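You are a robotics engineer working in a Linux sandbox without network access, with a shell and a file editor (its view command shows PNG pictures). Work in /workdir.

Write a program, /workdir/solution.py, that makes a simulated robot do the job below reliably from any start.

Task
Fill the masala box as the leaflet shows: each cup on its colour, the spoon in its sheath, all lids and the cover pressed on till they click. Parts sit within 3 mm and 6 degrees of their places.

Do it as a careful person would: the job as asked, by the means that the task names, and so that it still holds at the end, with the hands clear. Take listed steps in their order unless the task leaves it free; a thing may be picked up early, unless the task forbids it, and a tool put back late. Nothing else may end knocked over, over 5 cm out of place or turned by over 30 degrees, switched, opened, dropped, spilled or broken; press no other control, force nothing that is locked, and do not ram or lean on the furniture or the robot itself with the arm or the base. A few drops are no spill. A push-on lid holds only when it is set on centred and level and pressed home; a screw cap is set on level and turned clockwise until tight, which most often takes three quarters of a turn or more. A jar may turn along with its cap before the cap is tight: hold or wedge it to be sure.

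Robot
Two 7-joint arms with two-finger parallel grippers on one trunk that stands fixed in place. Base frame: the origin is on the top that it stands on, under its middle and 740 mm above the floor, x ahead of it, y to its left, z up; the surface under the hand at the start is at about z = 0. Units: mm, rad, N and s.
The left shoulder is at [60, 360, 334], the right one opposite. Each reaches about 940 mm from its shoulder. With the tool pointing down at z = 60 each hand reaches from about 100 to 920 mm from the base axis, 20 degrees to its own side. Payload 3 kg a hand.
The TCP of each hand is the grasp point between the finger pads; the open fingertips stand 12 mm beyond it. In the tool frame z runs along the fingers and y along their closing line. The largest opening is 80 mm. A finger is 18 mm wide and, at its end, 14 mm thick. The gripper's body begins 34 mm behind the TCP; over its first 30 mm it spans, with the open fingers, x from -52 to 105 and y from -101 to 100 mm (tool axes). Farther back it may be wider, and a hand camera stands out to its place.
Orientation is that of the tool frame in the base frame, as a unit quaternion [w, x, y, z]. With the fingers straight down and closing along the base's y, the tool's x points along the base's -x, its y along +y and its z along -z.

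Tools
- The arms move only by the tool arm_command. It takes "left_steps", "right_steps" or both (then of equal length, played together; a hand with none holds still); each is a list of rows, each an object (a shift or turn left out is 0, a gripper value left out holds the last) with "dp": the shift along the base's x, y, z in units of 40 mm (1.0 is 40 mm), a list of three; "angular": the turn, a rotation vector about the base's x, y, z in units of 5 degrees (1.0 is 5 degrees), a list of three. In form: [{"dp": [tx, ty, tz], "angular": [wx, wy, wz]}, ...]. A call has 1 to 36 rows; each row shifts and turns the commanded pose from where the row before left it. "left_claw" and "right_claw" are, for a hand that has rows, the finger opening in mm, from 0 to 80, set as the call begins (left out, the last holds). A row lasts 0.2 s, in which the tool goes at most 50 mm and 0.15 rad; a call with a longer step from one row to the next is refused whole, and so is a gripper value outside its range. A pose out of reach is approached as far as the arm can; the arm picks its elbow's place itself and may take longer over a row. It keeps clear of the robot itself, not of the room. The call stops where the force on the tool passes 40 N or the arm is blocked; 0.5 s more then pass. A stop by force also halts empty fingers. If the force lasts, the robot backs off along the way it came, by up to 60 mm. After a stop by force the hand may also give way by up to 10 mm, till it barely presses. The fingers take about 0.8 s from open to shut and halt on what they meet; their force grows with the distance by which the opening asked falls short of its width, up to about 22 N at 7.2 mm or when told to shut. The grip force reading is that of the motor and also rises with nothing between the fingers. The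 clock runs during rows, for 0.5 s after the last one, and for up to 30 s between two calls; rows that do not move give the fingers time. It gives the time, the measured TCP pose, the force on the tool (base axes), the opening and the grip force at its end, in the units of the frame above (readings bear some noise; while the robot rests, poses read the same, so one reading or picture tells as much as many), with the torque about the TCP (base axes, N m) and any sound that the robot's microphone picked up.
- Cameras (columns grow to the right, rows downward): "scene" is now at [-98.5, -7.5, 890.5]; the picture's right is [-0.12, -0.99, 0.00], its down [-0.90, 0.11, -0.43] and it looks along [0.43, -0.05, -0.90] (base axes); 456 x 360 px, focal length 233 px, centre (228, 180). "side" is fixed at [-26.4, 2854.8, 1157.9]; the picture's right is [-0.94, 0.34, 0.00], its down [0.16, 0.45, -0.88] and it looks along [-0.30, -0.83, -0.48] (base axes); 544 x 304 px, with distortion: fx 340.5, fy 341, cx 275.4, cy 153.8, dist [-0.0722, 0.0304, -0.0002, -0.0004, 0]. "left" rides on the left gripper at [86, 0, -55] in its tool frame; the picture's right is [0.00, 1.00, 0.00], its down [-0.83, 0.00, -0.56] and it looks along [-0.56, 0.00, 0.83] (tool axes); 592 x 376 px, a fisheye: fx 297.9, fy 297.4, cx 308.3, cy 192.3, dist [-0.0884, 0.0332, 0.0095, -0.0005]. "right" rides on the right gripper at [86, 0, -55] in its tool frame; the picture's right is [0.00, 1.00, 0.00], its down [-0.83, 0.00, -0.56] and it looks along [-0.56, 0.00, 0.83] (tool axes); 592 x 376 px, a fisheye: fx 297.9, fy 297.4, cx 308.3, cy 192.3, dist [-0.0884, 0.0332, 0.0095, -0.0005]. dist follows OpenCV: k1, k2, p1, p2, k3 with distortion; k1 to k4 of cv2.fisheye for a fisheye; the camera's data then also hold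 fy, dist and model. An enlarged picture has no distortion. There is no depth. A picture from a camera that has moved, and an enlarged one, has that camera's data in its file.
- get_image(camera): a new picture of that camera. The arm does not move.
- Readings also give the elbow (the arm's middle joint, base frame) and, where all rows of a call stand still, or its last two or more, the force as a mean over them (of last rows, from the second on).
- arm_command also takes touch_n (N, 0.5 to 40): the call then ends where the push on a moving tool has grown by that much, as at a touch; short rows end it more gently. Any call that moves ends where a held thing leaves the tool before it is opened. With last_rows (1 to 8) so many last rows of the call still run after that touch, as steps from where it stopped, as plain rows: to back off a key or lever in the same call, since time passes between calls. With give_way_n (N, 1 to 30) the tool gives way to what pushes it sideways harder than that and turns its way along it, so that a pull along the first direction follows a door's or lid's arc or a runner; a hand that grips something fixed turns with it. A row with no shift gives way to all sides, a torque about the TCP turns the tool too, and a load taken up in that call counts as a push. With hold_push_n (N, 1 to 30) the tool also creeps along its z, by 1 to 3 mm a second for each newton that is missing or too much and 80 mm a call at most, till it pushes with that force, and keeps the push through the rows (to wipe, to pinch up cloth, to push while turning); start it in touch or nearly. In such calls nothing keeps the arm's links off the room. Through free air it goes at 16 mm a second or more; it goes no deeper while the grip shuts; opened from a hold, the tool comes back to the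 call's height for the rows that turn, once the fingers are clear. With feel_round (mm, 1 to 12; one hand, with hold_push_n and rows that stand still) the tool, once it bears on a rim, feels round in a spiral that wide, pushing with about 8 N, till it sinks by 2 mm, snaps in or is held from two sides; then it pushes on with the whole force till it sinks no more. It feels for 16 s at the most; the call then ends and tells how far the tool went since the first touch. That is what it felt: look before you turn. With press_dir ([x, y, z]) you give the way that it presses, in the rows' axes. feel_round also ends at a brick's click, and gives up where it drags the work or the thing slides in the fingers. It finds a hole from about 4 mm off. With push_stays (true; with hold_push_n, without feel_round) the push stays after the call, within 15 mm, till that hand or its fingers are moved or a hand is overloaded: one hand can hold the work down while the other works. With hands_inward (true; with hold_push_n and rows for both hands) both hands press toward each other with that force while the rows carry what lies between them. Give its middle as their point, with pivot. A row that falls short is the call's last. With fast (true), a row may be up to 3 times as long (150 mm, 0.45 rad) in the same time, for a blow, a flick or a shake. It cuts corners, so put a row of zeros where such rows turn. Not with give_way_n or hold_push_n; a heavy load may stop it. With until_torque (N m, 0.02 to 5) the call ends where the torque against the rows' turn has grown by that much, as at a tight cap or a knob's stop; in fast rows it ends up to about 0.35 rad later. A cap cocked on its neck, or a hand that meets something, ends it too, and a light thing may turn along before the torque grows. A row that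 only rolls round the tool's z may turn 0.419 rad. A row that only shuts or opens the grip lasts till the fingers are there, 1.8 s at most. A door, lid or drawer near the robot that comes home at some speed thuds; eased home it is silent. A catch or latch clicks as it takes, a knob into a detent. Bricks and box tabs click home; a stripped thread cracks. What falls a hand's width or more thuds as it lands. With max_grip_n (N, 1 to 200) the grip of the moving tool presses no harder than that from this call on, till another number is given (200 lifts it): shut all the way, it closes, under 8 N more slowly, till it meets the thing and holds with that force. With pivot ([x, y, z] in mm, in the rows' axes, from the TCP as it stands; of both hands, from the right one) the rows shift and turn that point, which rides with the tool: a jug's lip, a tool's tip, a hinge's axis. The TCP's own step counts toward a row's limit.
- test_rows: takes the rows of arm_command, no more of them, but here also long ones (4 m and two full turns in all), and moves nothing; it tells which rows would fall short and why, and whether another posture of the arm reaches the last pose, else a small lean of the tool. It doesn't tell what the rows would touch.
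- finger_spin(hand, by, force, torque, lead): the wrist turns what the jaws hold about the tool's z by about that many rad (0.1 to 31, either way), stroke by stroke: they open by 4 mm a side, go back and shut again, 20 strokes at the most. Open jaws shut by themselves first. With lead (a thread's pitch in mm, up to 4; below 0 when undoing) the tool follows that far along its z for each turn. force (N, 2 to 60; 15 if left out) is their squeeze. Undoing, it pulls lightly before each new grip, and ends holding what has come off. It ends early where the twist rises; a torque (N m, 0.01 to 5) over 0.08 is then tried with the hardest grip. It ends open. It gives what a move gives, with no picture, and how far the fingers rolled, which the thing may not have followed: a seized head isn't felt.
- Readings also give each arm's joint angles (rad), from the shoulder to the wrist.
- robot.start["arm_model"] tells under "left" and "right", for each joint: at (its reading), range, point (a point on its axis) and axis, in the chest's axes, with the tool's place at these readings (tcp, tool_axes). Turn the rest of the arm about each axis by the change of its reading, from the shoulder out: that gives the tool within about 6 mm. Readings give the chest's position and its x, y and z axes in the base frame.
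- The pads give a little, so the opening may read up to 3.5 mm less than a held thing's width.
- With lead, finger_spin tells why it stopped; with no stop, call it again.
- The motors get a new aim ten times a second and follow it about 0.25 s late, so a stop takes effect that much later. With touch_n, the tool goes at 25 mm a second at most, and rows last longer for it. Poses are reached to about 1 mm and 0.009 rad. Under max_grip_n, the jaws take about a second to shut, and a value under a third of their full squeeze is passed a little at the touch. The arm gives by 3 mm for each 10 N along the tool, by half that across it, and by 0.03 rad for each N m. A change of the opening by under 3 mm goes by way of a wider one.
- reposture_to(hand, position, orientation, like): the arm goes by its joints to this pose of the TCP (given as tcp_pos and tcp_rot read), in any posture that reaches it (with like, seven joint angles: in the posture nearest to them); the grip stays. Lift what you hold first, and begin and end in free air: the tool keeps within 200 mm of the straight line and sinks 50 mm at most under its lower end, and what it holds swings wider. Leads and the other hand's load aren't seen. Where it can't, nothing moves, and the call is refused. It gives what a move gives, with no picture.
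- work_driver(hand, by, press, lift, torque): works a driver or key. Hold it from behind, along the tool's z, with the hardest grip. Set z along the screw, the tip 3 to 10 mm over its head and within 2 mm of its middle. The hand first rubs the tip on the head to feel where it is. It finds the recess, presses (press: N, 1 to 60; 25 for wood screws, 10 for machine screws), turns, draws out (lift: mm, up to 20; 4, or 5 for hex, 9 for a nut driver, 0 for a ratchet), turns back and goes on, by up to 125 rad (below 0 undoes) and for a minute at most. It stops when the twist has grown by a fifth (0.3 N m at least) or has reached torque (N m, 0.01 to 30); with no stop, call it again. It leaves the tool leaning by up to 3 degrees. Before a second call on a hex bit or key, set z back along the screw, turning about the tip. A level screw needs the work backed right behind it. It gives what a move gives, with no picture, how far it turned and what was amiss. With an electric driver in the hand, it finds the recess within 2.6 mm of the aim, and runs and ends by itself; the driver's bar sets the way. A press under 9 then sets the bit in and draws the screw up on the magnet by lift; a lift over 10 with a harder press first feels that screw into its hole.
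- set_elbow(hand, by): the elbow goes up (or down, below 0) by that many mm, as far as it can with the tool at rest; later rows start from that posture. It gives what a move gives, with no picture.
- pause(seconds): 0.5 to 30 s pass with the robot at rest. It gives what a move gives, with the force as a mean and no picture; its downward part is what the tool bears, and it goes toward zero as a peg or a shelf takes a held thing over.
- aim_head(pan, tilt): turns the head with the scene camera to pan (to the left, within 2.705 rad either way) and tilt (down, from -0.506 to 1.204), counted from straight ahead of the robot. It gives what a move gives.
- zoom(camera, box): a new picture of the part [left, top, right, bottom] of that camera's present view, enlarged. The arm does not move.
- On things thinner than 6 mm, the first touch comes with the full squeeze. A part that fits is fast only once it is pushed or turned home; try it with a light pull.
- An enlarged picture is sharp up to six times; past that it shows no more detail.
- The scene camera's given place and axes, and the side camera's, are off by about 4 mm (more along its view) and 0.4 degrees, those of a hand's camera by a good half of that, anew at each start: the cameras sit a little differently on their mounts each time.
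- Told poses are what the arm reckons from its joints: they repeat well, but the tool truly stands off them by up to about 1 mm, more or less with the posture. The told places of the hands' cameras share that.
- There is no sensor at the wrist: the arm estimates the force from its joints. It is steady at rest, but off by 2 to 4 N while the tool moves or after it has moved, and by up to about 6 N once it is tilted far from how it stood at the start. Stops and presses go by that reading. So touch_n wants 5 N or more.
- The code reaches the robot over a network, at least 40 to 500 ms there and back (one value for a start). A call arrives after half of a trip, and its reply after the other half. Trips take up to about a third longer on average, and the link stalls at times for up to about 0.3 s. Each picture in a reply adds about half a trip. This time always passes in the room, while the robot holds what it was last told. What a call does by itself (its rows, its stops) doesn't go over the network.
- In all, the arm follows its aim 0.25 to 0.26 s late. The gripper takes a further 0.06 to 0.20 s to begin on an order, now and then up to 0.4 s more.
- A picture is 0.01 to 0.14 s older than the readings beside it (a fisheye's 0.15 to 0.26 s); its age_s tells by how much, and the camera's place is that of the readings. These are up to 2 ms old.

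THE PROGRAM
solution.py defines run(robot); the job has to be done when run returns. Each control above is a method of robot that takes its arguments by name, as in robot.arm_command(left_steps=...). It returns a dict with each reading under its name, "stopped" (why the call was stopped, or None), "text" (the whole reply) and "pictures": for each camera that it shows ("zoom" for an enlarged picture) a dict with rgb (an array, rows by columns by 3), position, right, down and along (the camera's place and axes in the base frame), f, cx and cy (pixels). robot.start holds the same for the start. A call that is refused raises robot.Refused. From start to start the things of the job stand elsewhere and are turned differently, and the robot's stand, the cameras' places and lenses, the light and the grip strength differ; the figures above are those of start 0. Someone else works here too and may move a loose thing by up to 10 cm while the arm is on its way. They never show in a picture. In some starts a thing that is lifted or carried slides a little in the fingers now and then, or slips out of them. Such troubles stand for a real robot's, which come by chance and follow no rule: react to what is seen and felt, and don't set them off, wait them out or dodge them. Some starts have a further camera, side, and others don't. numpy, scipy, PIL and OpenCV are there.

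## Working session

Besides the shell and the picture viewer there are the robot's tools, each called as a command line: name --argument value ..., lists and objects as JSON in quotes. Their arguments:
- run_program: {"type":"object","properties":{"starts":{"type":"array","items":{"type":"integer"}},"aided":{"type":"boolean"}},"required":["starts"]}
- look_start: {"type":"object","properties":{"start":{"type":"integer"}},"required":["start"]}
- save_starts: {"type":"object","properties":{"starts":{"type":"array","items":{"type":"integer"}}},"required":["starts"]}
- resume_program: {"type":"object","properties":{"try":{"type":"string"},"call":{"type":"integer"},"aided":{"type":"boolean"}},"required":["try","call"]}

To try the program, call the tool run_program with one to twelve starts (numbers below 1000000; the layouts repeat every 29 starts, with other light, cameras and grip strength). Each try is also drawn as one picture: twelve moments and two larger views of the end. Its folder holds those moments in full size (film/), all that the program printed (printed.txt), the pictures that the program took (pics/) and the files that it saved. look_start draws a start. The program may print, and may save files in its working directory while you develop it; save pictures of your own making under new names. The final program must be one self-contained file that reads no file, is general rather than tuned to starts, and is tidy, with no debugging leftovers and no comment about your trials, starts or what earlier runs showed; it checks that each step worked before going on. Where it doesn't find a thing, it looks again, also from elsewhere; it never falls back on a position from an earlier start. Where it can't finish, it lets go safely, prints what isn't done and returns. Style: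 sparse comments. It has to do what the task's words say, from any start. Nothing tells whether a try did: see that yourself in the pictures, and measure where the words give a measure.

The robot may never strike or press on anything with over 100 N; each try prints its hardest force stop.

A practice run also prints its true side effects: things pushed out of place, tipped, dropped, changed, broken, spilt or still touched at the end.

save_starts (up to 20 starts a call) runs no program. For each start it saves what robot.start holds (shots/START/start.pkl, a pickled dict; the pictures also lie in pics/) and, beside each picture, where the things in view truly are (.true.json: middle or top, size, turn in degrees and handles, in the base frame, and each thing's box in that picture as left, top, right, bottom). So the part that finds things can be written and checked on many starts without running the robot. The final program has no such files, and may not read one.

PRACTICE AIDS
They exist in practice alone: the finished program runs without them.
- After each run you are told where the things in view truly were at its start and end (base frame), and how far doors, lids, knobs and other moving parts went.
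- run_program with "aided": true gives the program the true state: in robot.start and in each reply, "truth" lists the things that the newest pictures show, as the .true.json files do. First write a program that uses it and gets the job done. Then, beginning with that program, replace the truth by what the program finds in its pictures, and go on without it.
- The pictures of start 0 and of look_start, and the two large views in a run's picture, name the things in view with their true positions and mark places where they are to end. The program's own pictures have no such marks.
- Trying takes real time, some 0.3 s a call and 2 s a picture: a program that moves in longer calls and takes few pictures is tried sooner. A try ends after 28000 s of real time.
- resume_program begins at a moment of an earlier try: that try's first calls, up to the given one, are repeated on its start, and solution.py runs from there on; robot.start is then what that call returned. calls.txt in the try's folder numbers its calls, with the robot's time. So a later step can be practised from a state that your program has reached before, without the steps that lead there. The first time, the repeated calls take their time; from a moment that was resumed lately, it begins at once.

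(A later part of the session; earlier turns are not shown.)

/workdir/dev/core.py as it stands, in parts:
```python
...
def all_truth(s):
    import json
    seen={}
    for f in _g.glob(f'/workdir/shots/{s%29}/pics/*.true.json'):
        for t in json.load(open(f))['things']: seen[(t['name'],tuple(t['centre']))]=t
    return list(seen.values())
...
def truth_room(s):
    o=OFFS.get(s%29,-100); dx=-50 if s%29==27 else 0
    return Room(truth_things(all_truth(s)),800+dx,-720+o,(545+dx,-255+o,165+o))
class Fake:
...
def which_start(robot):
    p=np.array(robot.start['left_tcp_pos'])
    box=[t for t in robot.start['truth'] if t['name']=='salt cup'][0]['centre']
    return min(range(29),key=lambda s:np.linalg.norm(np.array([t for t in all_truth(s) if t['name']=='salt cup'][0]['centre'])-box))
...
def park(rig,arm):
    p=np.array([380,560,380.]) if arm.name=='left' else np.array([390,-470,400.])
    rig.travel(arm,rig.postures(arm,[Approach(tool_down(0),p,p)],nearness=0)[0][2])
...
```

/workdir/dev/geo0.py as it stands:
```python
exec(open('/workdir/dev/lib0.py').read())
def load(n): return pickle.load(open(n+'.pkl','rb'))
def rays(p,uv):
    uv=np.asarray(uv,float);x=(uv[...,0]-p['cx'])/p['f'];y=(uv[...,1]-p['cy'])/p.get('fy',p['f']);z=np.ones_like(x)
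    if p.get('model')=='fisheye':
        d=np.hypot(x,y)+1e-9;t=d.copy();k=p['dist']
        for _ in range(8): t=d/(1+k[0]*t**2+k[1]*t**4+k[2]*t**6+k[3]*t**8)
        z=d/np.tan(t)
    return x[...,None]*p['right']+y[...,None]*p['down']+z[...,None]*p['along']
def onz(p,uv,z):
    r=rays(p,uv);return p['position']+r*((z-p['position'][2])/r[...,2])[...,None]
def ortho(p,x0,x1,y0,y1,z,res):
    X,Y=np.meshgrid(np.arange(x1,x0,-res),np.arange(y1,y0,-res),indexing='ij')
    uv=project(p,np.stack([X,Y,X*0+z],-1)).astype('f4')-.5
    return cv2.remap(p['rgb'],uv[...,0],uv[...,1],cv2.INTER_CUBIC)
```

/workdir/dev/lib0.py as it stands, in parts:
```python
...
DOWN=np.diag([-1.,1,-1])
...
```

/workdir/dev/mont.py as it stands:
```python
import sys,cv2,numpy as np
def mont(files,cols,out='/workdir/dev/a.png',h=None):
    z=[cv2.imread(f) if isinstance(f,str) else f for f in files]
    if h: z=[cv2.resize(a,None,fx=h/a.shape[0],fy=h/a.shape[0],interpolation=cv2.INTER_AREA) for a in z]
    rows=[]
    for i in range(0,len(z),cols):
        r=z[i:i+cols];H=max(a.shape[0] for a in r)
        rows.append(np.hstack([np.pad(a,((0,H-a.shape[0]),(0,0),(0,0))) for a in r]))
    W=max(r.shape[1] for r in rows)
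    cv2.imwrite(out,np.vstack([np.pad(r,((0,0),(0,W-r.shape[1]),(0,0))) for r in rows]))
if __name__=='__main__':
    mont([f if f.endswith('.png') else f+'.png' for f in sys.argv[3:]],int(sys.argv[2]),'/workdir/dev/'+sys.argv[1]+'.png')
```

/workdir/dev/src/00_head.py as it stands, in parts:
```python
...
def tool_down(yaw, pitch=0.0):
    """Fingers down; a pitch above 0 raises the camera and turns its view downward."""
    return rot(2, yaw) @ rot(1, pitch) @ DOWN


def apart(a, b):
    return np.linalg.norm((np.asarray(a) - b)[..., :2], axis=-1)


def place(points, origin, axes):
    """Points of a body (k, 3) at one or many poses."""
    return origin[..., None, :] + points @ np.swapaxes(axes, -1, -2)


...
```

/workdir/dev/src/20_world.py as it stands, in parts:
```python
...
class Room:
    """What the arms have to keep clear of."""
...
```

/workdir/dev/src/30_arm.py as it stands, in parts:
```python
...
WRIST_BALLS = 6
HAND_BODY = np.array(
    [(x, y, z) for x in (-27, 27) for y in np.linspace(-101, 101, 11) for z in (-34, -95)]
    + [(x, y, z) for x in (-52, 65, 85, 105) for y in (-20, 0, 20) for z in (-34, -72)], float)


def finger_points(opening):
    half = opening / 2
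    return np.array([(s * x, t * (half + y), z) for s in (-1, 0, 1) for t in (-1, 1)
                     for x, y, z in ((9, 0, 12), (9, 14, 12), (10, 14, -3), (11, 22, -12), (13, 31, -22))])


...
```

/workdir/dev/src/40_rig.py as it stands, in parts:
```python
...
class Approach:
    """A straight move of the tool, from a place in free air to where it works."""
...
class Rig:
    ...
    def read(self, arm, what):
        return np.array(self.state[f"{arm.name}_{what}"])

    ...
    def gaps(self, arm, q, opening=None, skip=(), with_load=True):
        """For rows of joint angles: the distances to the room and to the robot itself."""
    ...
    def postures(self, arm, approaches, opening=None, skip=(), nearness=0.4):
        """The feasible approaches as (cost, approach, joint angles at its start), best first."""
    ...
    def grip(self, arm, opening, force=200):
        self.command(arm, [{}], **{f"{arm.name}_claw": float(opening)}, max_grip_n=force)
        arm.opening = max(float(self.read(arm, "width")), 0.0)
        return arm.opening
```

View /workdir/dev/a.png

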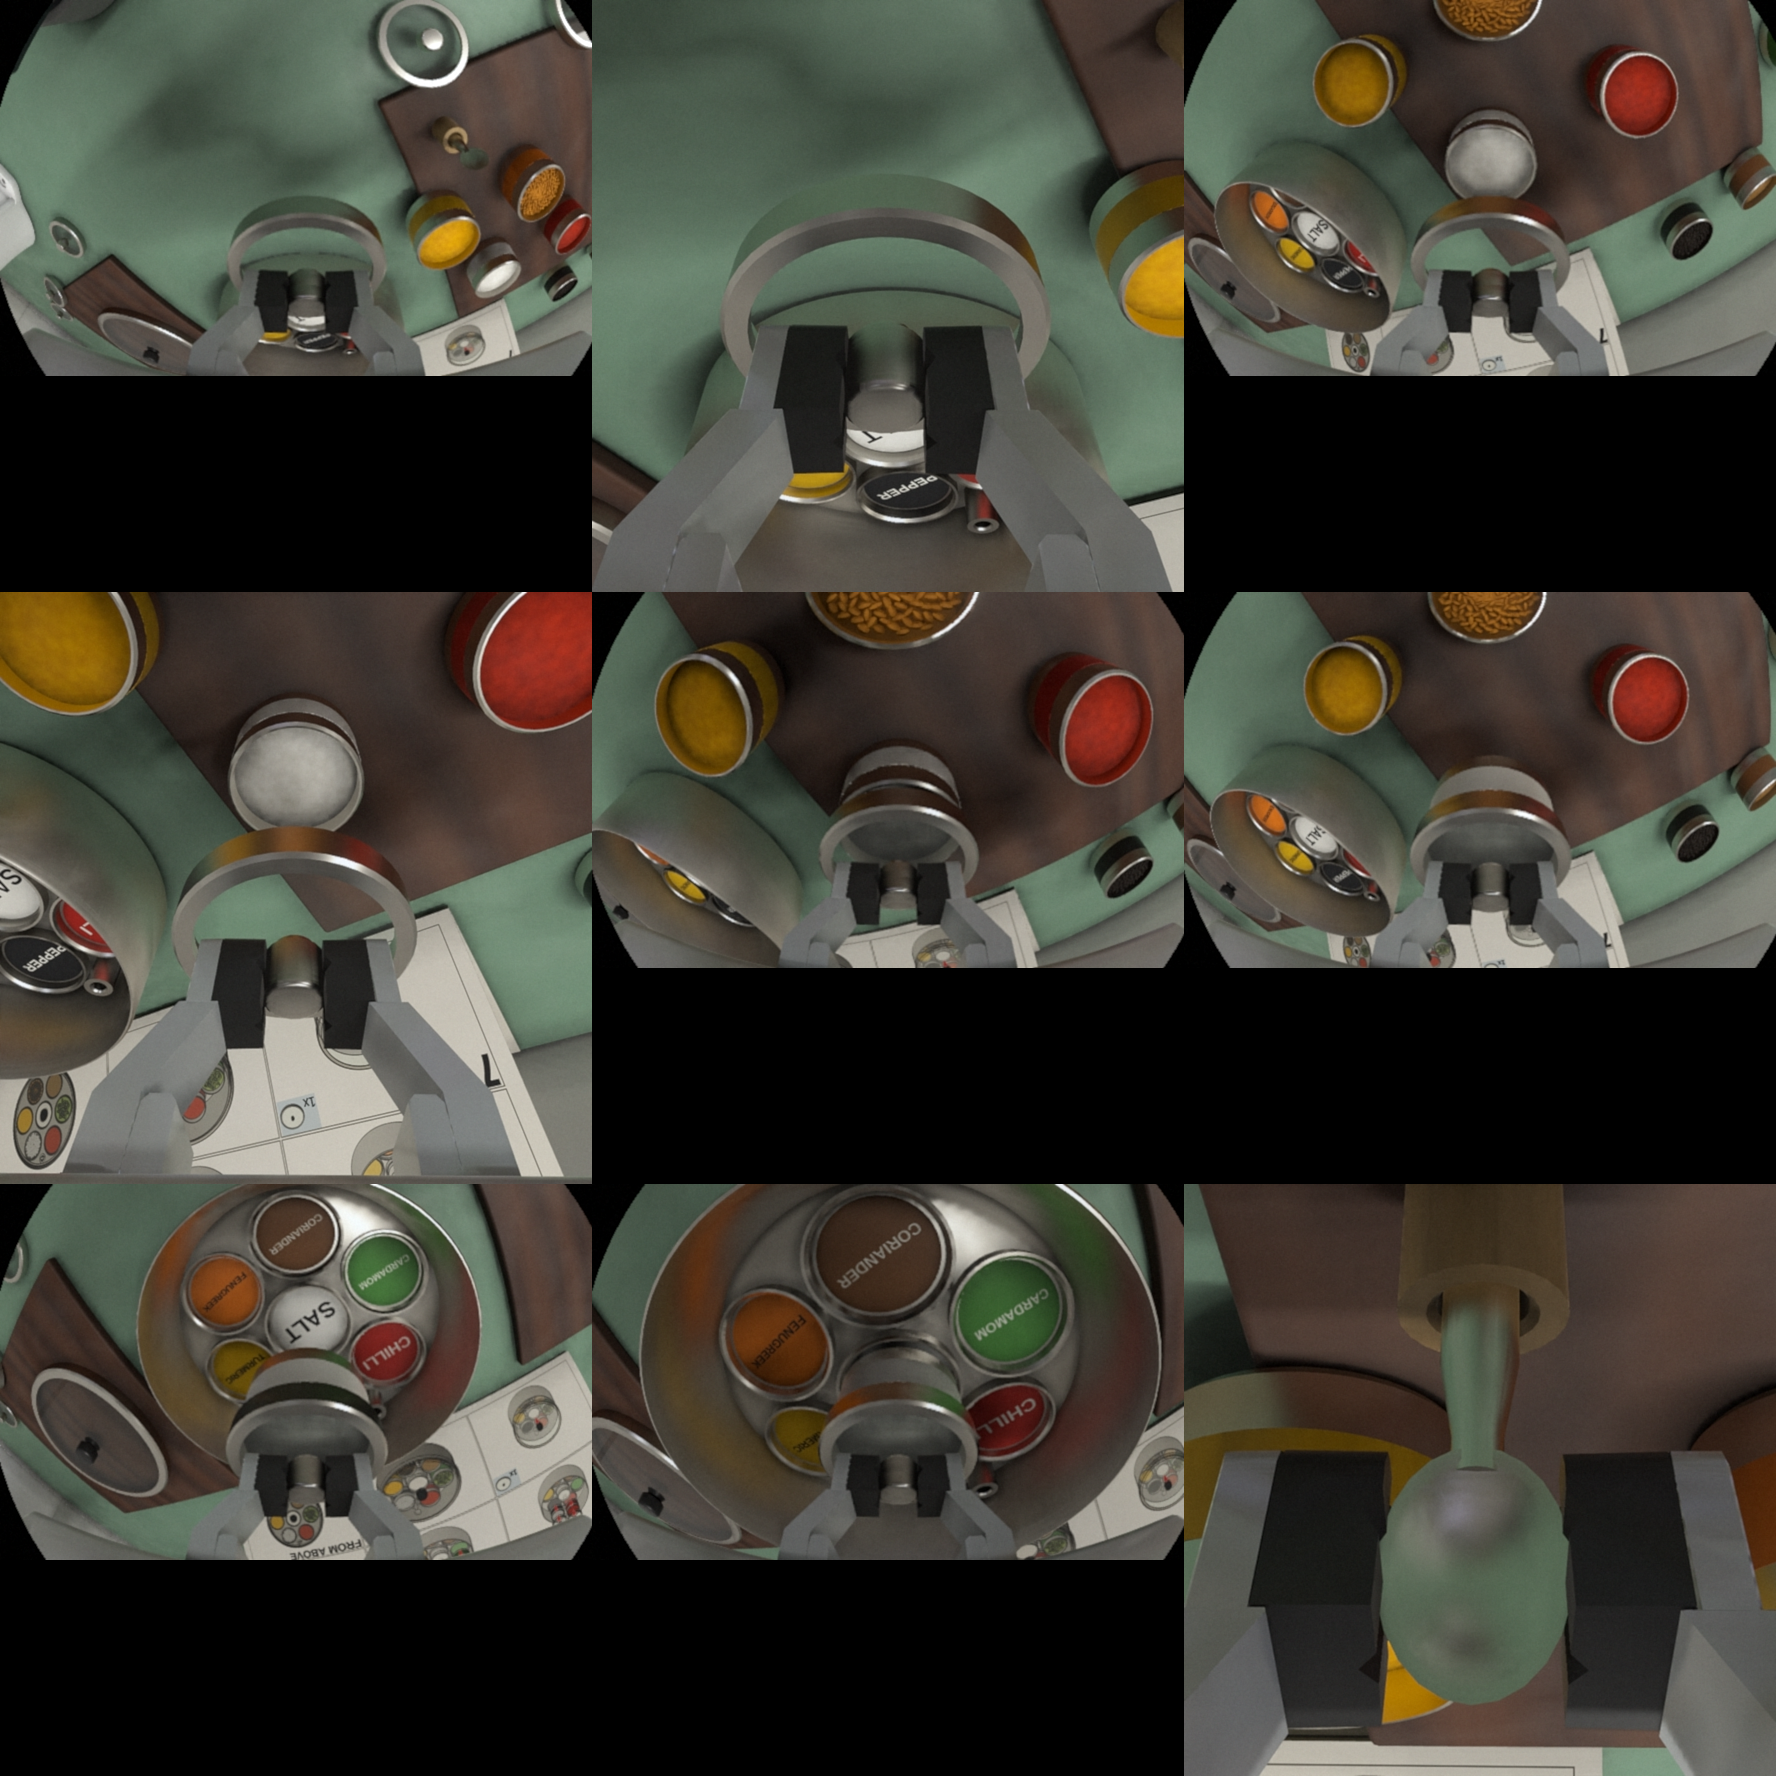

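View /workdir/dev/b.png

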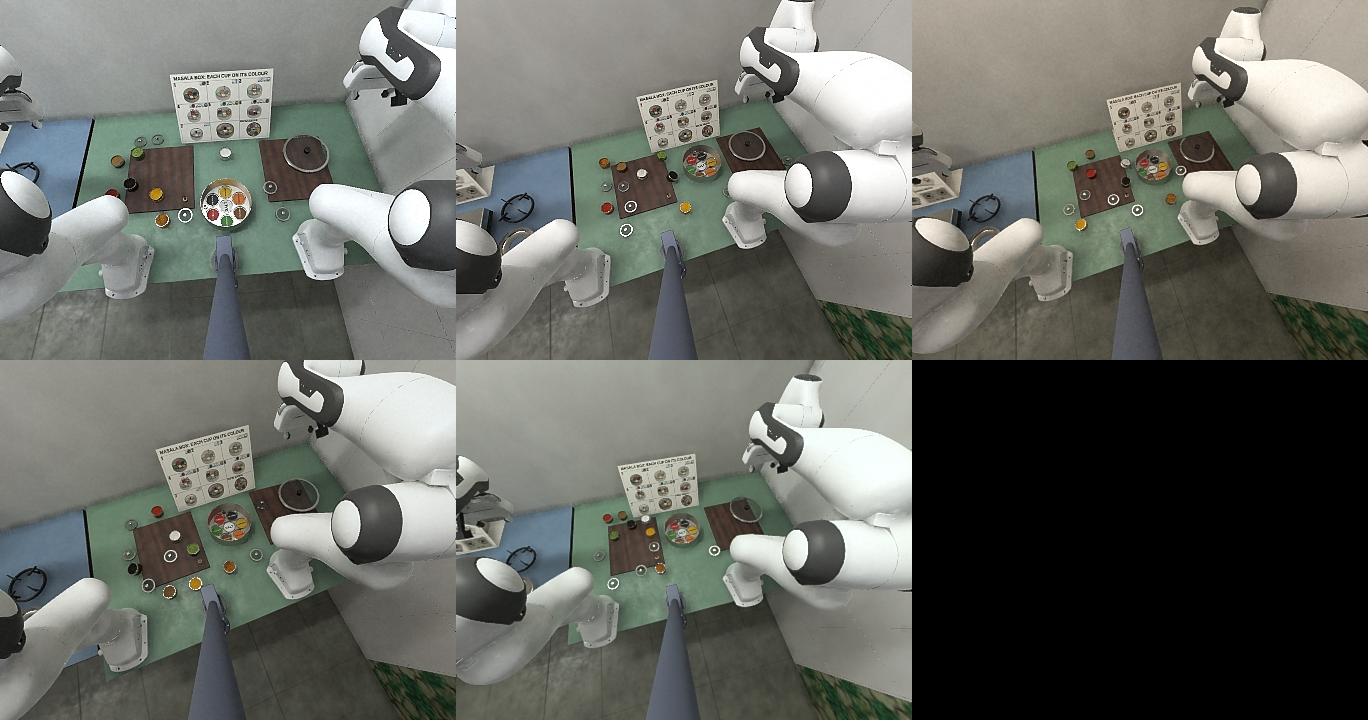

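```bash
cd /workdir; cat > dev/t5.py <<'E'
exec(open('/workdir/dev/core.py').read())
for s in range(29):
    T=all_truth(s); out=[]
    n={k:sum(1 for t in T if t['name'].endswith(k)) for k in (' cup','lid','spoon','cover')}
    for t in T:
        if not (t['name'].endswith(' cup') or t['name']=='cup lid'): continue
        for nm,b in (('L',(60,360)),('R',(60,-360))):
            d=np.array(t['centre'][:2])-b; r=np.hypot(*d)
            if r<185: out.append(f"{t['name'][-3:]}{nm} r{r:.0f} az{np.degrees(np.arctan2(d[1],d[0])):.0f} z{t['foot_top_z'][0]:.0f} t{t['tilt']}")
    cups=[t for t in T if t['name'].endswith(' cup')]
    print(s,list(n.values()),'cupy',min(t['centre'][1] for t in cups),'tiltedcups',[t['tilt'] for t in cups if t['tilt']],'|',' ; '.join(out))
E
python3 dev/t5.py
```

```text
0 [7, 7, 1, 0] cupy 117.0 tiltedcups [18] | lidL r160 az-22 z0 t20 ; lidR r162 az-25 z0 t20 ; lidR r152 az46 z0 t0
1 [7, 5, 1, 1] cupy -54.0 tiltedcups [17] | cupL r159 az-45 z0 t0 ; lidR r169 az18 z-3 t16
2 [7, 7, 0, 1] cupy -81.0 tiltedcups [19] | lidR r161 az25 z0 t0
3 [7, 7, 1, 0] cupy -97.0 tiltedcups [18, 18] | lidL r157 az-54 z0 t0 ; lidL r162 az-5 z0 t0 ; lidR r135 az47 z0 t0
4 [7, 6, 0, 1] cupy -1.0 tiltedcups [25, 16] | lidR r139 az46 z0 t0
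5 [7, 6, 0, 1] cupy -158.0 tiltedcups [] | lidR r168 az43 z0 t0
6 [7, 7, 0, 1] cupy -245.0 tiltedcups [19, 19] | lidR r184 az-14 z-3 t20
7 [7, 7, 1, 0] cupy 12.0 tiltedcups [] | lidL r158 az23 z-3 t12
8 [7, 6, 1, 1] cupy -5.0 tiltedcups [21] | cupL r175 az-51 z0 t0 ; lidL r184 az-9 z0 t0
9 [7, 5, 0, 1] cupy 38.0 tiltedcups [] | lidL r134 az-33 z0 t0
10 [7, 7, 1, 0] cupy -105.0 tiltedcups [21] | lidR r132 az14 z0 t0
11 [7, 6, 1, 1] cupy -37.0 tiltedcups [] | cupL r167 az-49 z0 t0 ; lidL r150 az29 z0 t0 ; lidR r152 az48 z0 t0
12 [7, 6, 0, 1] cupy -8.0 tiltedcups [19] | lidL r162 az-45 z0 t0
13 [7, 5, 0, 1] cupy -110.0 tiltedcups [] | lidL r181 az-21 z0 t0 ; lidR r174 az19 z0 t0
14 [7, 7, 1, 0] cupy -115.0 tiltedcups [28] | lidR r134 az-45 z0 t0 ; lidR r131 az3 z0 t0
15 [7, 7, 1, 0] cupy -64.0 tiltedcups [19] | lidR r165 az-51 z0 t0
16 [7, 7, 0, 1] cupy -82.0 tiltedcups [] | 
17 [7, 6, 1, 1] cupy 68.0 tiltedcups [] | lidR r180 az-19 z12 t0
18 [7, 6, 1, 1] cupy -101.0 tiltedcups [25] | lidR r150 az26 z0 t0
19 [7, 6, 0, 1] cupy -94.0 tiltedcups [20] | lidR r173 az12 z12 t0
20 [7, 7, 1, 0] cupy 155.0 tiltedcups [] | lidL r147 az-13 z0 t17 ; lidR r159 az44 z0 t0
21 [7, 7, 0, 1] cupy 97.0 tiltedcups [] | cupL r170 az-50 z0 t0 ; cupL r167 az-8 z0 t0 ; lidR r136 az-26 z0 t0 ; lidR r156 az19 z-3 t14
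22 [7, 7, 1, 0] cupy -269.0 tiltedcups [22] | cupR r139 az41 z0 t0 ; lidR r177 az-32 z-3 t23
23 [7, 7, 1, 0] cupy 121.0 tiltedcups [19] | cupL r150 az-43 z0 t0 ; lidR r178 az45 z-3 t13
24 [7, 7, 1, 0] cupy -3.0 tiltedcups [22, 16, 19] | lidR r185 az44 z0 t0
25 [7, 7, 0, 1] cupy -43.0 tiltedcups [] | lidR r137 az30 z0 t0
26 [7, 5, 1, 1] cupy 21.0 tiltedcups [] | cupL r167 az-53 z0 t0 ; lidR r148 az7 z-1 t19
27 [7, 6, 0, 1] cupy -117.0 tiltedcups [19] | lidL r175 az-47 z1 t15 ; lidR r137 az51 z0 t0
28 [7, 6, 1, 1] cupy -8.0 tiltedcups [19] | lidL r169 az-53 z0 t0 ; lidL r163 az-10 z0 t0 ; lidR r153 az19 z-4 t23
```

```bash
cd /workdir; cat > solution.py <<'E'
exec(open('/workdir/dev/core.py').read())
import re
def run(robot):
    s=which_start(robot); room=truth_room(s); room.things=room.all('box'); rig=Rig(robot,room); T0=time.time()
    for a in rig.arms: park(rig,a)
    L,R=rig.arms
    for a in rig.arms: rig.grip(a,32)
    def ask(a,p,axes):
        p0,R0=a.aim
        w=Rotation.from_matrix(axes@R0.T).as_rotvec()
        rep=robot.test_rows(**{a.name+'_steps':[{'dp':((p-p0)/40).tolist(),'angular':(np.degrees(w)/5).tolist()}]})
        return rep['text']
    out=[]
    for az in [3,45,-40]:
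      for yaw in [0,30,-30,180,150,-150]:
        for pitch in ([30,35,40,45,50,55] if abs(yaw)<90 else [-10,-15,-20,-25,-30]):
            line=''
            for r in [125,131,137,143,150,160]:
                a=np.radians(az);p=np.array([60+r*np.cos(a),-360+r*np.sin(a),26]);axes=tool_down(a+np.radians(yaw),np.radians(pitch))
                t=ask(R,p,axes); out.append(('right',p,axes,t))
                line+='Y' if 'every row' in t else '.' if 'no clear' in t else 'o'
            print(az,yaw,pitch,line)
    pickle.dump(out,open('probe.pkl','wb'))
E
```

```text
(no output)
```

run_program --starts '[7]' --aided true

```text
start 7: the program ran to its end; ended at 49 s after 598 calls; force stops 0; side effects: none; picture: runs/010_start7/film.png
truly, at the start (base frame, mm): masala box middle [339.0, -49.0, 33.0], turned 91.0 degrees; salt cup middle [491.0, 176.0, 31.0], turned -175.0 degrees; turmeric cup middle [500.0, 12.0, 19.0], turned -81.0 degrees; pepper cup middle [555.0, 269.0, 19.0], turned 173.0 degrees; chilli cup middle [408.0, 255.0, 31.0], turned -90.0 degrees; cardamom cup middle [334.0, 291.0, 31.0], turned 14.0 degrees; coriander cup middle [563.0, 349.0, 19.0], turned 23.0 degrees; fenugreek cup middle [166.0, 105.0, 19.0], turned 171.0 degrees; spice spoon middle [252.0, 145.0, 41.0], turned -90.0 degrees; cup lid middle [324.0, 135.0, 24.0], turned 68.0 degrees; cup lid middle [308.0, 440.0, 12.0], turned -27.0 degrees; cup lid middle [205.0, 423.0, 18.0], turned -111.0 degrees; cup lid middle [239.0, 305.0, 24.0], turned -116.0 degrees; cup lid middle [152.0, 26.0, 12.0], turned -90.0 degrees; cup lid middle [157.0, -144.0, 12.0], turned 80.0 degrees; cup lid middle [296.0, -503.0, 20.0], turned -71.0 degrees
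truly, at the end (base frame, mm): masala box middle [339.0, -49.0, 33.0], turned 91.0 degrees; salt cup middle [491.0, 176.0, 31.0], turned -175.0 degrees; turmeric cup middle [500.0, 12.0, 19.0], turned -81.0 degrees; pepper cup middle [555.0, 269.0, 19.0], turned 173.0 degrees; chilli cup middle [408.0, 255.0, 31.0], turned -90.0 degrees; cardamom cup middle [334.0, 291.0, 31.0], turned 14.0 degrees; coriander cup middle [563.0, 349.0, 19.0], turned 23.0 degrees; fenugreek cup middle [166.0, 105.0, 19.0], turned 171.0 degrees; spice spoon middle [252.0, 145.0, 41.0], turned -90.0 degrees; cup lid middle [324.0, 135.0, 24.0], turned 68.0 degrees; cup lid middle [308.0, 440.0, 12.0], turned -27.0 degrees; cup lid middle [205.0, 423.0, 18.0], turned -111.0 degrees; cup lid middle [239.0, 305.0, 24.0], turned -116.0 degrees; cup lid middle [152.0, 26.0, 12.0], turned -90.0 degrees; cup lid middle [157.0, -144.0, 12.0], turned 80.0 degrees; cup lid middle [296.0, -503.0, 20.0], turned -71.0 degrees
3 0 30 ......
3 0 35 .....Y
3 0 40 ...YYY
3 0 45 ..YYYY
3 0 50 .YYYYY
3 0 55 YYYYYY
3 30 30 .....Y
3 30 35 ....YY
3 30 40 ...YYY
3 30 45 ..YYYY
3 30 50 .YYYYY
3 30 55 YYYYYY
3 -30 30 .....Y
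3 -30 35 .....Y
3 -30 40 ....YY
3 -30 45 ..YYYY
3 -30 50 .YYYYY
3 -30 55 YYYYYY
3 180 -10 ....oo
3 180 -15 ...ooo
3 180 -20 ..oooo
3 180 -25 .ooooo
3 180 -30 oooooo
3 150 -10 ....oo
3 150 -15 ....oo
3 150 -20 ...ooo
3 150 -25 ..oooY
3 150 -30 .oYYYY
3 -150 -10 ....oo
3 -150 -15 ...ooo
3 -150 -20 ...ooo
3 -150 -25 ..oooo
3 -150 -30 .ooooo
45 0 30 ......
45 0 35 .....Y
45 0 40 ....YY
45 0 45 ...YYY
45 0 50 .YYYYY
45 0 55 YYYYYY
45 30 30 ......
45 30 35 .....o
45 30 40 ....YY
45 30 45 ...YYY
45 30 50 ..YYYY
45 30 55 oYYYYY
45 -30 30 ......
45 -30 35 .....Y
45 -30 40 ....YY
45 -30 45 ...YYY
45 -30 50 .oYYYY
45 -30 55 oYYYYY
45 180 -10 ....oo
45 180 -15 ...ooo
45 180 -20 ...ooo
45 180 -25 ..oooo
45 180 -30 .ooooo
45 150 -10 ....oo
45 150 -15 ....oo
45 150 -20 ...ooo
45 150 -25 ..oooo
45 150 -30 ..oooo
45 -150 -10 ....oo
45 -150 -15 ....oo
45 -150 -20 ...ooo
45 -150 -25 ..oooo
45 -150 -30 ..oooo
-40 0 30 .....Y
-40 0 35 ....YY
-40 0 40 ...YYY
-40 0 45 .YYYYY
-40 0 50 YYYYYY
-40 0 55 YYYYYY
-40 30 30 ....YY
-40 30 35 ...YYY
-40 30 40 ..YYYY
-40 30 45 .YYYYY
-40 30 50 YYYYYY
-40 30 55 YYYYYY
-40 -30 30 .....Y
-40 -30 35 ....YY
-40 -30 40 ...YYY
-40 -30 45 .YYYYY
-40 -30 50 YYYYYY
-40 -30 55 YYYYYY
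-40 180 -10 ...ooo
-40 180 -15 ..oooo
-40 180 -20 .ooooo
-40 180 -25 oooooo
-40 180 -30 ooooYY
-40 150 -10 ...ooo
-40 150 -15 ...ooo
-40 150 -20 ..oooo
-40 150 -25 .ooooo
-40 150 -30 oooooY
-40 -150 -10 ...ooo
-40 -150 -15 ..oooo
-40 -150 -20 ..oooo
-40 -150 -25 .ooooo
-40 -150 -30 oooooo
```

```bash
cd /workdir/runs/005_start0; python3 ../../dev/mont.py a 3 hand0z hand1z hand2z; cat > /workdir/dev/t6.py <<'E'
exec(open('/workdir/dev/geo0.py').read())
for n in ['hand0z','hand1z','hand2z']:
    d=load(n); p=d['pic']; s=d['state']
    print(n,p['position'],p['along'],p['f'],p['rgb'].shape,s['left_tcp_pos'],s['left_tcp_rot'],s['right_tcp_pos'],s['right_tcp_rot'])
E
python3 /workdir/dev/t6.py
```

```text
hand0z [400.  188.6 312. ] [-0.   -0.96 -0.27] 508.6 (592, 592, 3) [400.3, 87.8, 324.8] [0.24, 0.665, 0.665, -0.242] [401.2, -99.1, 200.0] [-0.001, 0.0, 1.0, -0.001]
hand1z [400.  188.6 312. ] [-0.   -0.96 -0.27] 507.6 (592, 592, 3) [400.2, 87.5, 324.8] [0.24, 0.664, 0.666, -0.241] [399.7, -99.8, 199.8] [0.001, 0.707, -0.707, 0.002]
hand2z [400.  188.6 312. ] [-0.   -0.96 -0.27] 507.6 (592, 592, 3) [400.1, 87.5, 324.8] [0.24, 0.664, 0.666, -0.241] [399.7, -99.8, 199.6] [0.001, 0.707, -0.707, 0.001]
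```

View /workdir/dev/a.png

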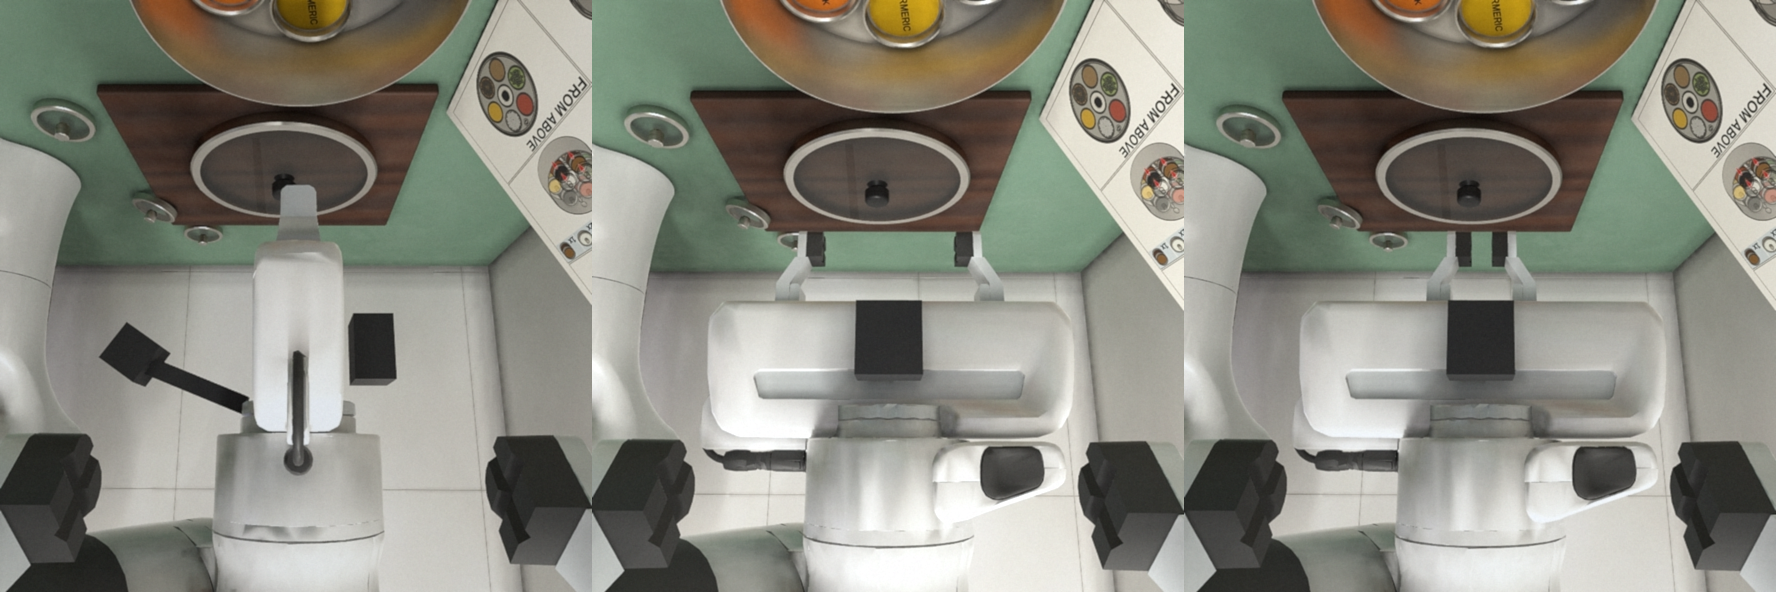

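```bash
cd /workdir/runs/005_start0; cat > /workdir/dev/t6.py <<'E'
exec(open('/workdir/dev/geo0.py').read())
d=load('hand0z'); p=d['pic']; s=d['state']; tcp=np.array(s['right_tcp_pos'])
def tp(uv,yoff):
    r=rays(p,np.array(uv,float)); X=p['position']+r*((tcp[1]+yoff-p['position'][1])/r[1]); return np.round((X-tcp)@DOWN,1)
for nm,pts,yo in [('cam near',[(99,356),(127,323),(168,352),(145,386)],12),('cam near20',[(99,356),(127,323),(168,352),(145,386)],20),('block',[(349,322),(395,322),(395,385),(349,385)],18),('blockfar',[(349,314),(393,314)],-18),('body',[(253,262),(342,262),(254,425),(342,425)],95),('bodyfar',[(262,241),(335,241)],-95),('finger',[(281,187),(315,187)],-50),('link7',[(216,435),(383,435),(215,530)],0)]:
    print(nm,[tp(q,yo)[[0,2]].tolist() for q in pts])
im=cv2.resize(p['rgb'][150:480,80:420,::-1],None,fx=3,fy=3,interpolation=cv2.INTER_CUBIC); cv2.imwrite('/workdir/dev/a.png',im)
E
python3 /workdir/dev/t6.py; cat > /workdir/dev/t7.py <<'E'
exec(open('/workdir/dev/core.py').read())
D=pickle.load(open('/workdir/runs/010_start7/probe.pkl','rb'))
rig=Rig(Fake(7),Room()); base=np.array([60,-360,0.])
for n,p,axes,t in D:
    pass
ok=np.array(['no clear' not in t for *_,t in D])
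for nm,pts in dict(cam=[(x,y,z) for x,z in ((105,-46),(92,-64),(86,-38)) for y in (-14,0,14)],block=[(-52,y,z) for y in (-18,0,18) for z in (-37,-72)]).items():
    H=np.array([place(np.array(pts,float),p,a) for _,p,a,_ in D])
    r=apart(H,base).min(1)
    sel=np.array([(a[:2,0]@(p-base)[:2]<0)==(nm=='cam') for _,p,a,_ in D])
    az=np.array([round(np.degrees(np.arctan2(*(p-base)[1::-1]))) for _,p,_,_ in D])
    for A in (3,45,-40):
        s=sel&(az==A); print(nm,A,'ok min',np.sort(r[s&ok])[:5],'bad max',np.sort(r[s&~ok])[-5:])
E
python3 /workdir/dev/t7.py
```

```text
cam near [[108.3, -68.0], [94.8, -49.5], [70.9, -65.7], [81.9, -84.1]]
cam near20 [[105.2, -69.3], [92.1, -51.3], [68.9, -67.1], [79.6, -84.9]]
block [[-27.8, -50.1], [-52.8, -50.1], [-51.1, -84.0], [-26.9, -84.0]]
blockfar [[-31.8, -36.8], [-59.0, -36.7]]
body [[18.3, -43.2], [-17.4, -43.1], [16.4, -106.6], [-15.9, -106.6]]
bodyfar [[28.4, 42.7], [-30.5, 42.8]]
finger [[12.1, 67.1], [-12.9, 67.1]]
link7 [[44.5, -109.3], [-46.6, -109.1], [42.9, -156.9]]
cam 3 ok min [92.13 92.91 93.06 94.28 94.28] bad max [90.37 92.07 92.75 92.91 93.06]
cam 45 ok min [96.15 98.48 98.48 98.75 99.13] bad max [94.28 95.28 96.15 96.67 96.67]
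cam -40 ok min [86.2  86.96 86.97 88.3  88.3 ] bad max [83.37 86.13 86.2  86.96 86.97]
block 3 ok min [98.47 98.91 99.05 99.05 99.51] bad max [96.35 96.67 96.67 98.21 98.91]
block 45 ok min [100.73 100.73 102.35 102.44 102.44] bad max [ 98.91  99.05  99.05  99.51 100.79]
block -40 ok min [92.92 93.05 93.05 93.51 94.73] bad max [90.35 90.68 90.68 92.21 92.92]
```

View /workdir/dev/a.png

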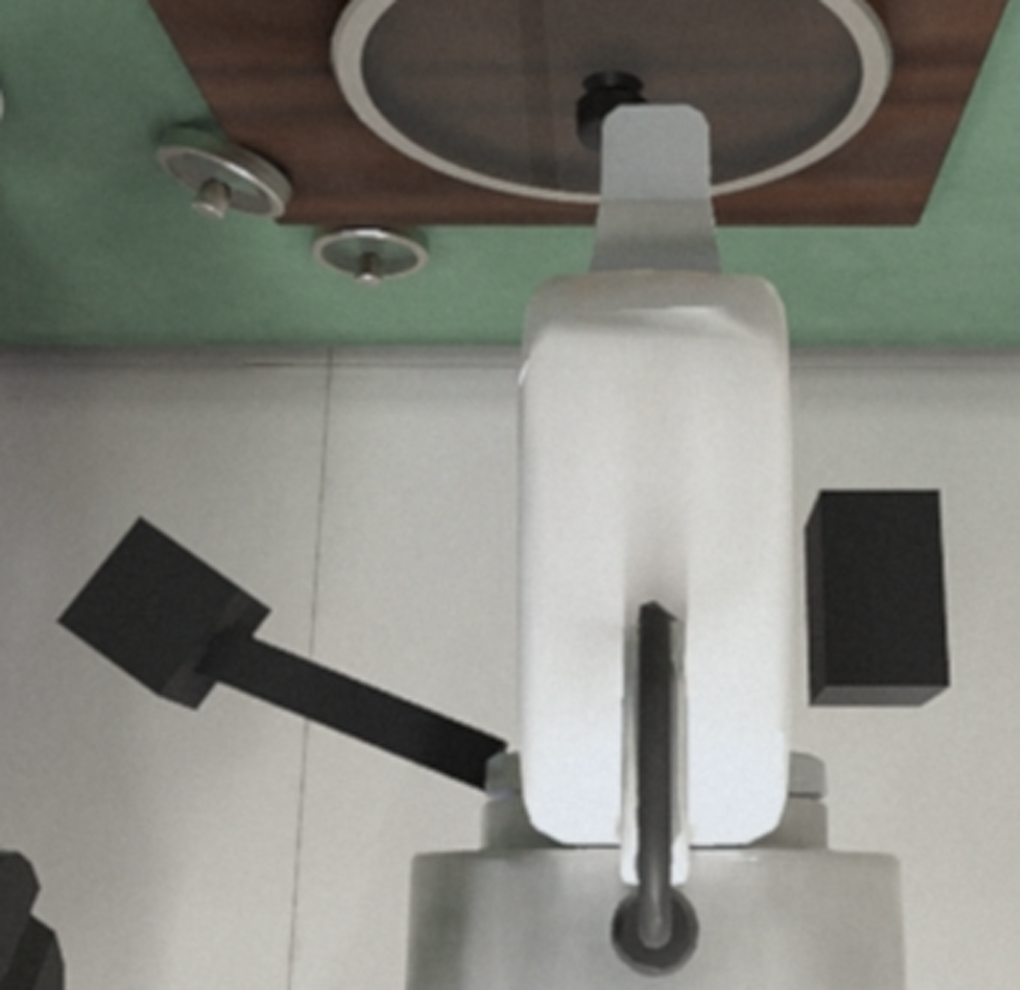

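```bash
cd /workdir; python3 - <<'E'
import re
p='dev/src/30_arm.py'; s=open(p).read()
a=s.index('HAND_BODY = np.array('); b=s.index('def finger_points')
s=s[:a]+'''HAND_BODY = np.array(
    [(x, y, z) for x in (-22, 22) for y in np.linspace(-101, 101, 11) for z in (-34, -100)]
    + [(x, y, z) for x, z in ((-52, -45), (-52, -83), (94, -48), (107, -67), (70, -65)) for y in (-18, 0, 18)], float)


'''+s[b:]
open(p,'w').write(s)
E
cat > dev/t7.py <<'E'
exec(open('/workdir/dev/core.py').read())
D=pickle.load(open('/workdir/runs/010_start7/probe.pkl','rb'))+pickle.load(open('/workdir/runs/009_start7/probe.pkl','rb'))
rig=Rig(Fake(7),Room([],2000,-2000,(2000,0,1))); base=np.array([60,-360,0.]); R=rig.arms[1]
ok=np.array(['no clear' not in t for *_,t in D])
H=np.array([place(HAND_BODY,p,a) for _,p,a,_ in D]); r=apart(H,base); k=r.argmin(1); rm=r.min(1); zm=H[np.arange(len(H)),k,2]
az=np.array([round(np.degrees(np.arctan2(*(p-base)[1::-1]))) for _,p,_,_ in D])
for lo,hi in ((0,90),(90,130),(130,160),(160,300)):
  for A in ((0,3),(45,),(-40,-45)):
    s=(zm>=lo)&(zm<hi)&np.isin(az,A)
    if s.any(): print(lo,hi,A,'ok',np.sort(rm[s&ok])[:4],'bad',np.sort(rm[s&~ok])[-6:])
for i in np.nonzero(~ok&(rm>102))[0]:
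    _,p,a,t=D[i]; f=rig.postures(R,[Approach(a,p,p)],opening=32)
    print(az[i],round(float(apart(p,base))),p[2],a[:,0],a[:,2],round(rm[i]),f and (f[0][2],rig.gaps(R,f[0][2])[1]))
E
python3 dev/t7.py
```

```text
0 90 (0, 3) ok [100.66 102.89 103.53 103.6 ] bad [ 98.    98.42  99.02  99.02  99.6  100.66]
0 90 (45,) ok [103.6  103.6  103.67 103.67] bad [ 99.02  99.6  100.66 100.66 102.89 103.53]
0 90 (-40, -45) ok [94.66 96.53 96.61 96.61] bad [91.68 92.42 93.02 93.02 93.6  94.66]
90 130 (0, 3) ok [98.49 98.58 99.83 99.83] bad [ 98.49  98.58 100.53 100.53 101.35 118.  ]
90 130 (45,) ok [101.59 105.48 105.48 105.83] bad [101.85 102.47 102.58 102.58 103.   104.47]
90 130 (-40, -45) ok [91.62 92.49 93.83 93.83] bad [ 92.47  92.49  93.53  95.85  98.   118.  ]
130 160 (0, 3) ok [100.74 100.74 103.69 103.69] bad [ 90.84  90.85  90.85  96.53 100.84 103.  ]
130 160 (45,) ok [103.69 103.69 106.6  109.67] bad [ 90.85  96.53 100.74 100.74 100.84 103.  ]
130 160 (-40, -45) ok [ 90.85  96.53 100.74 100.74] bad [83.84 83.94 83.94 86.6  90.84 90.85]
160 300 (0, 3) ok [ 72.37  92.37 100.53 112.37] bad [52.37 80.53]
160 300 (45,) ok [ 72.37  80.53  92.37 100.53] bad [52.37]
160 300 (-40, -45) ok [ 72.37  80.53  92.37 100.53] bad [52.37]
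45 137 26.0 [-0.5  -0.5   0.71] [-0.5  -0.5  -0.71] 104 (array([ 0.79,  0.24, -0.01,  2.95,  0.  ,  0.74, -0.  ]), array([36.4]))
45 137 26.0 [ 0.66  0.66 -0.34] [-0.24 -0.24 -0.94] 104 (array([ 1.13,  0.51, -0.49,  2.74, -2.58, -0.35, -0.7 ]), array([35.46]))
45 131 26.0 [ 0.64  0.64 -0.42] [-0.3  -0.3  -0.91] 103 (array([ 1.09,  0.56, -0.4 ,  2.68, -2.71, -0.42, -0.53]), array([34.82]))
45 125 26.0 [ 0.61  0.61 -0.5 ] [-0.35 -0.35 -0.87] 102 (array([ 1.12,  0.63, -0.42,  2.64, -2.7 , -0.5 , -0.53]), array([34.4]))
45 131 26.0 [ 0.84  0.22 -0.5 ] [-0.48 -0.13 -0.87] 103 (array([ 0.64,  0.6 , -0.21,  2.64, -2.69, -0.48, -0.29]), array([32.34]))
45 131 26.0 [ 0.22  0.84 -0.5 ] [-0.13 -0.48 -0.87] 103 (array([ 0.93,  0.6 ,  0.2 ,  2.64,  2.69, -0.48,  0.28]), array([32.17]))
0 170 80.0 [ 1. -0.  0.] [ 0.  0. -1.] 118 (array([ 0.98,  0.08, -1.14,  2.91, -2.77, -0.21, -0.52]), array([21.54]))
0 210 80.0 [-1.  0.  0.] [ 0.  0. -1.] 103 (array([-0.78,  0.17,  0.96,  2.81,  2.6 , -0.27, -2.44]), array([35.1]))
45 210 26.0 [-0.71 -0.71  0.  ] [ 0.  0. -1.] 103 (array([ 0.89,  0.3 ,  0.14,  2.79,  2.5 , -0.07, -2.27]), array([34.93]))
45 210 80.0 [-0.71 -0.71  0.  ] [ 0.  0. -1.] 103 (array([ 0.01,  0.17,  0.96,  2.81,  2.61, -0.27, -2.44]), array([34.93]))
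-45 170 80.0 [ 0.71 -0.71  0.  ] [ 0.  0. -1.] 118 (array([ 0.19,  0.08, -1.14,  2.91, -2.77, -0.21, -0.52]), array([21.72]))
```

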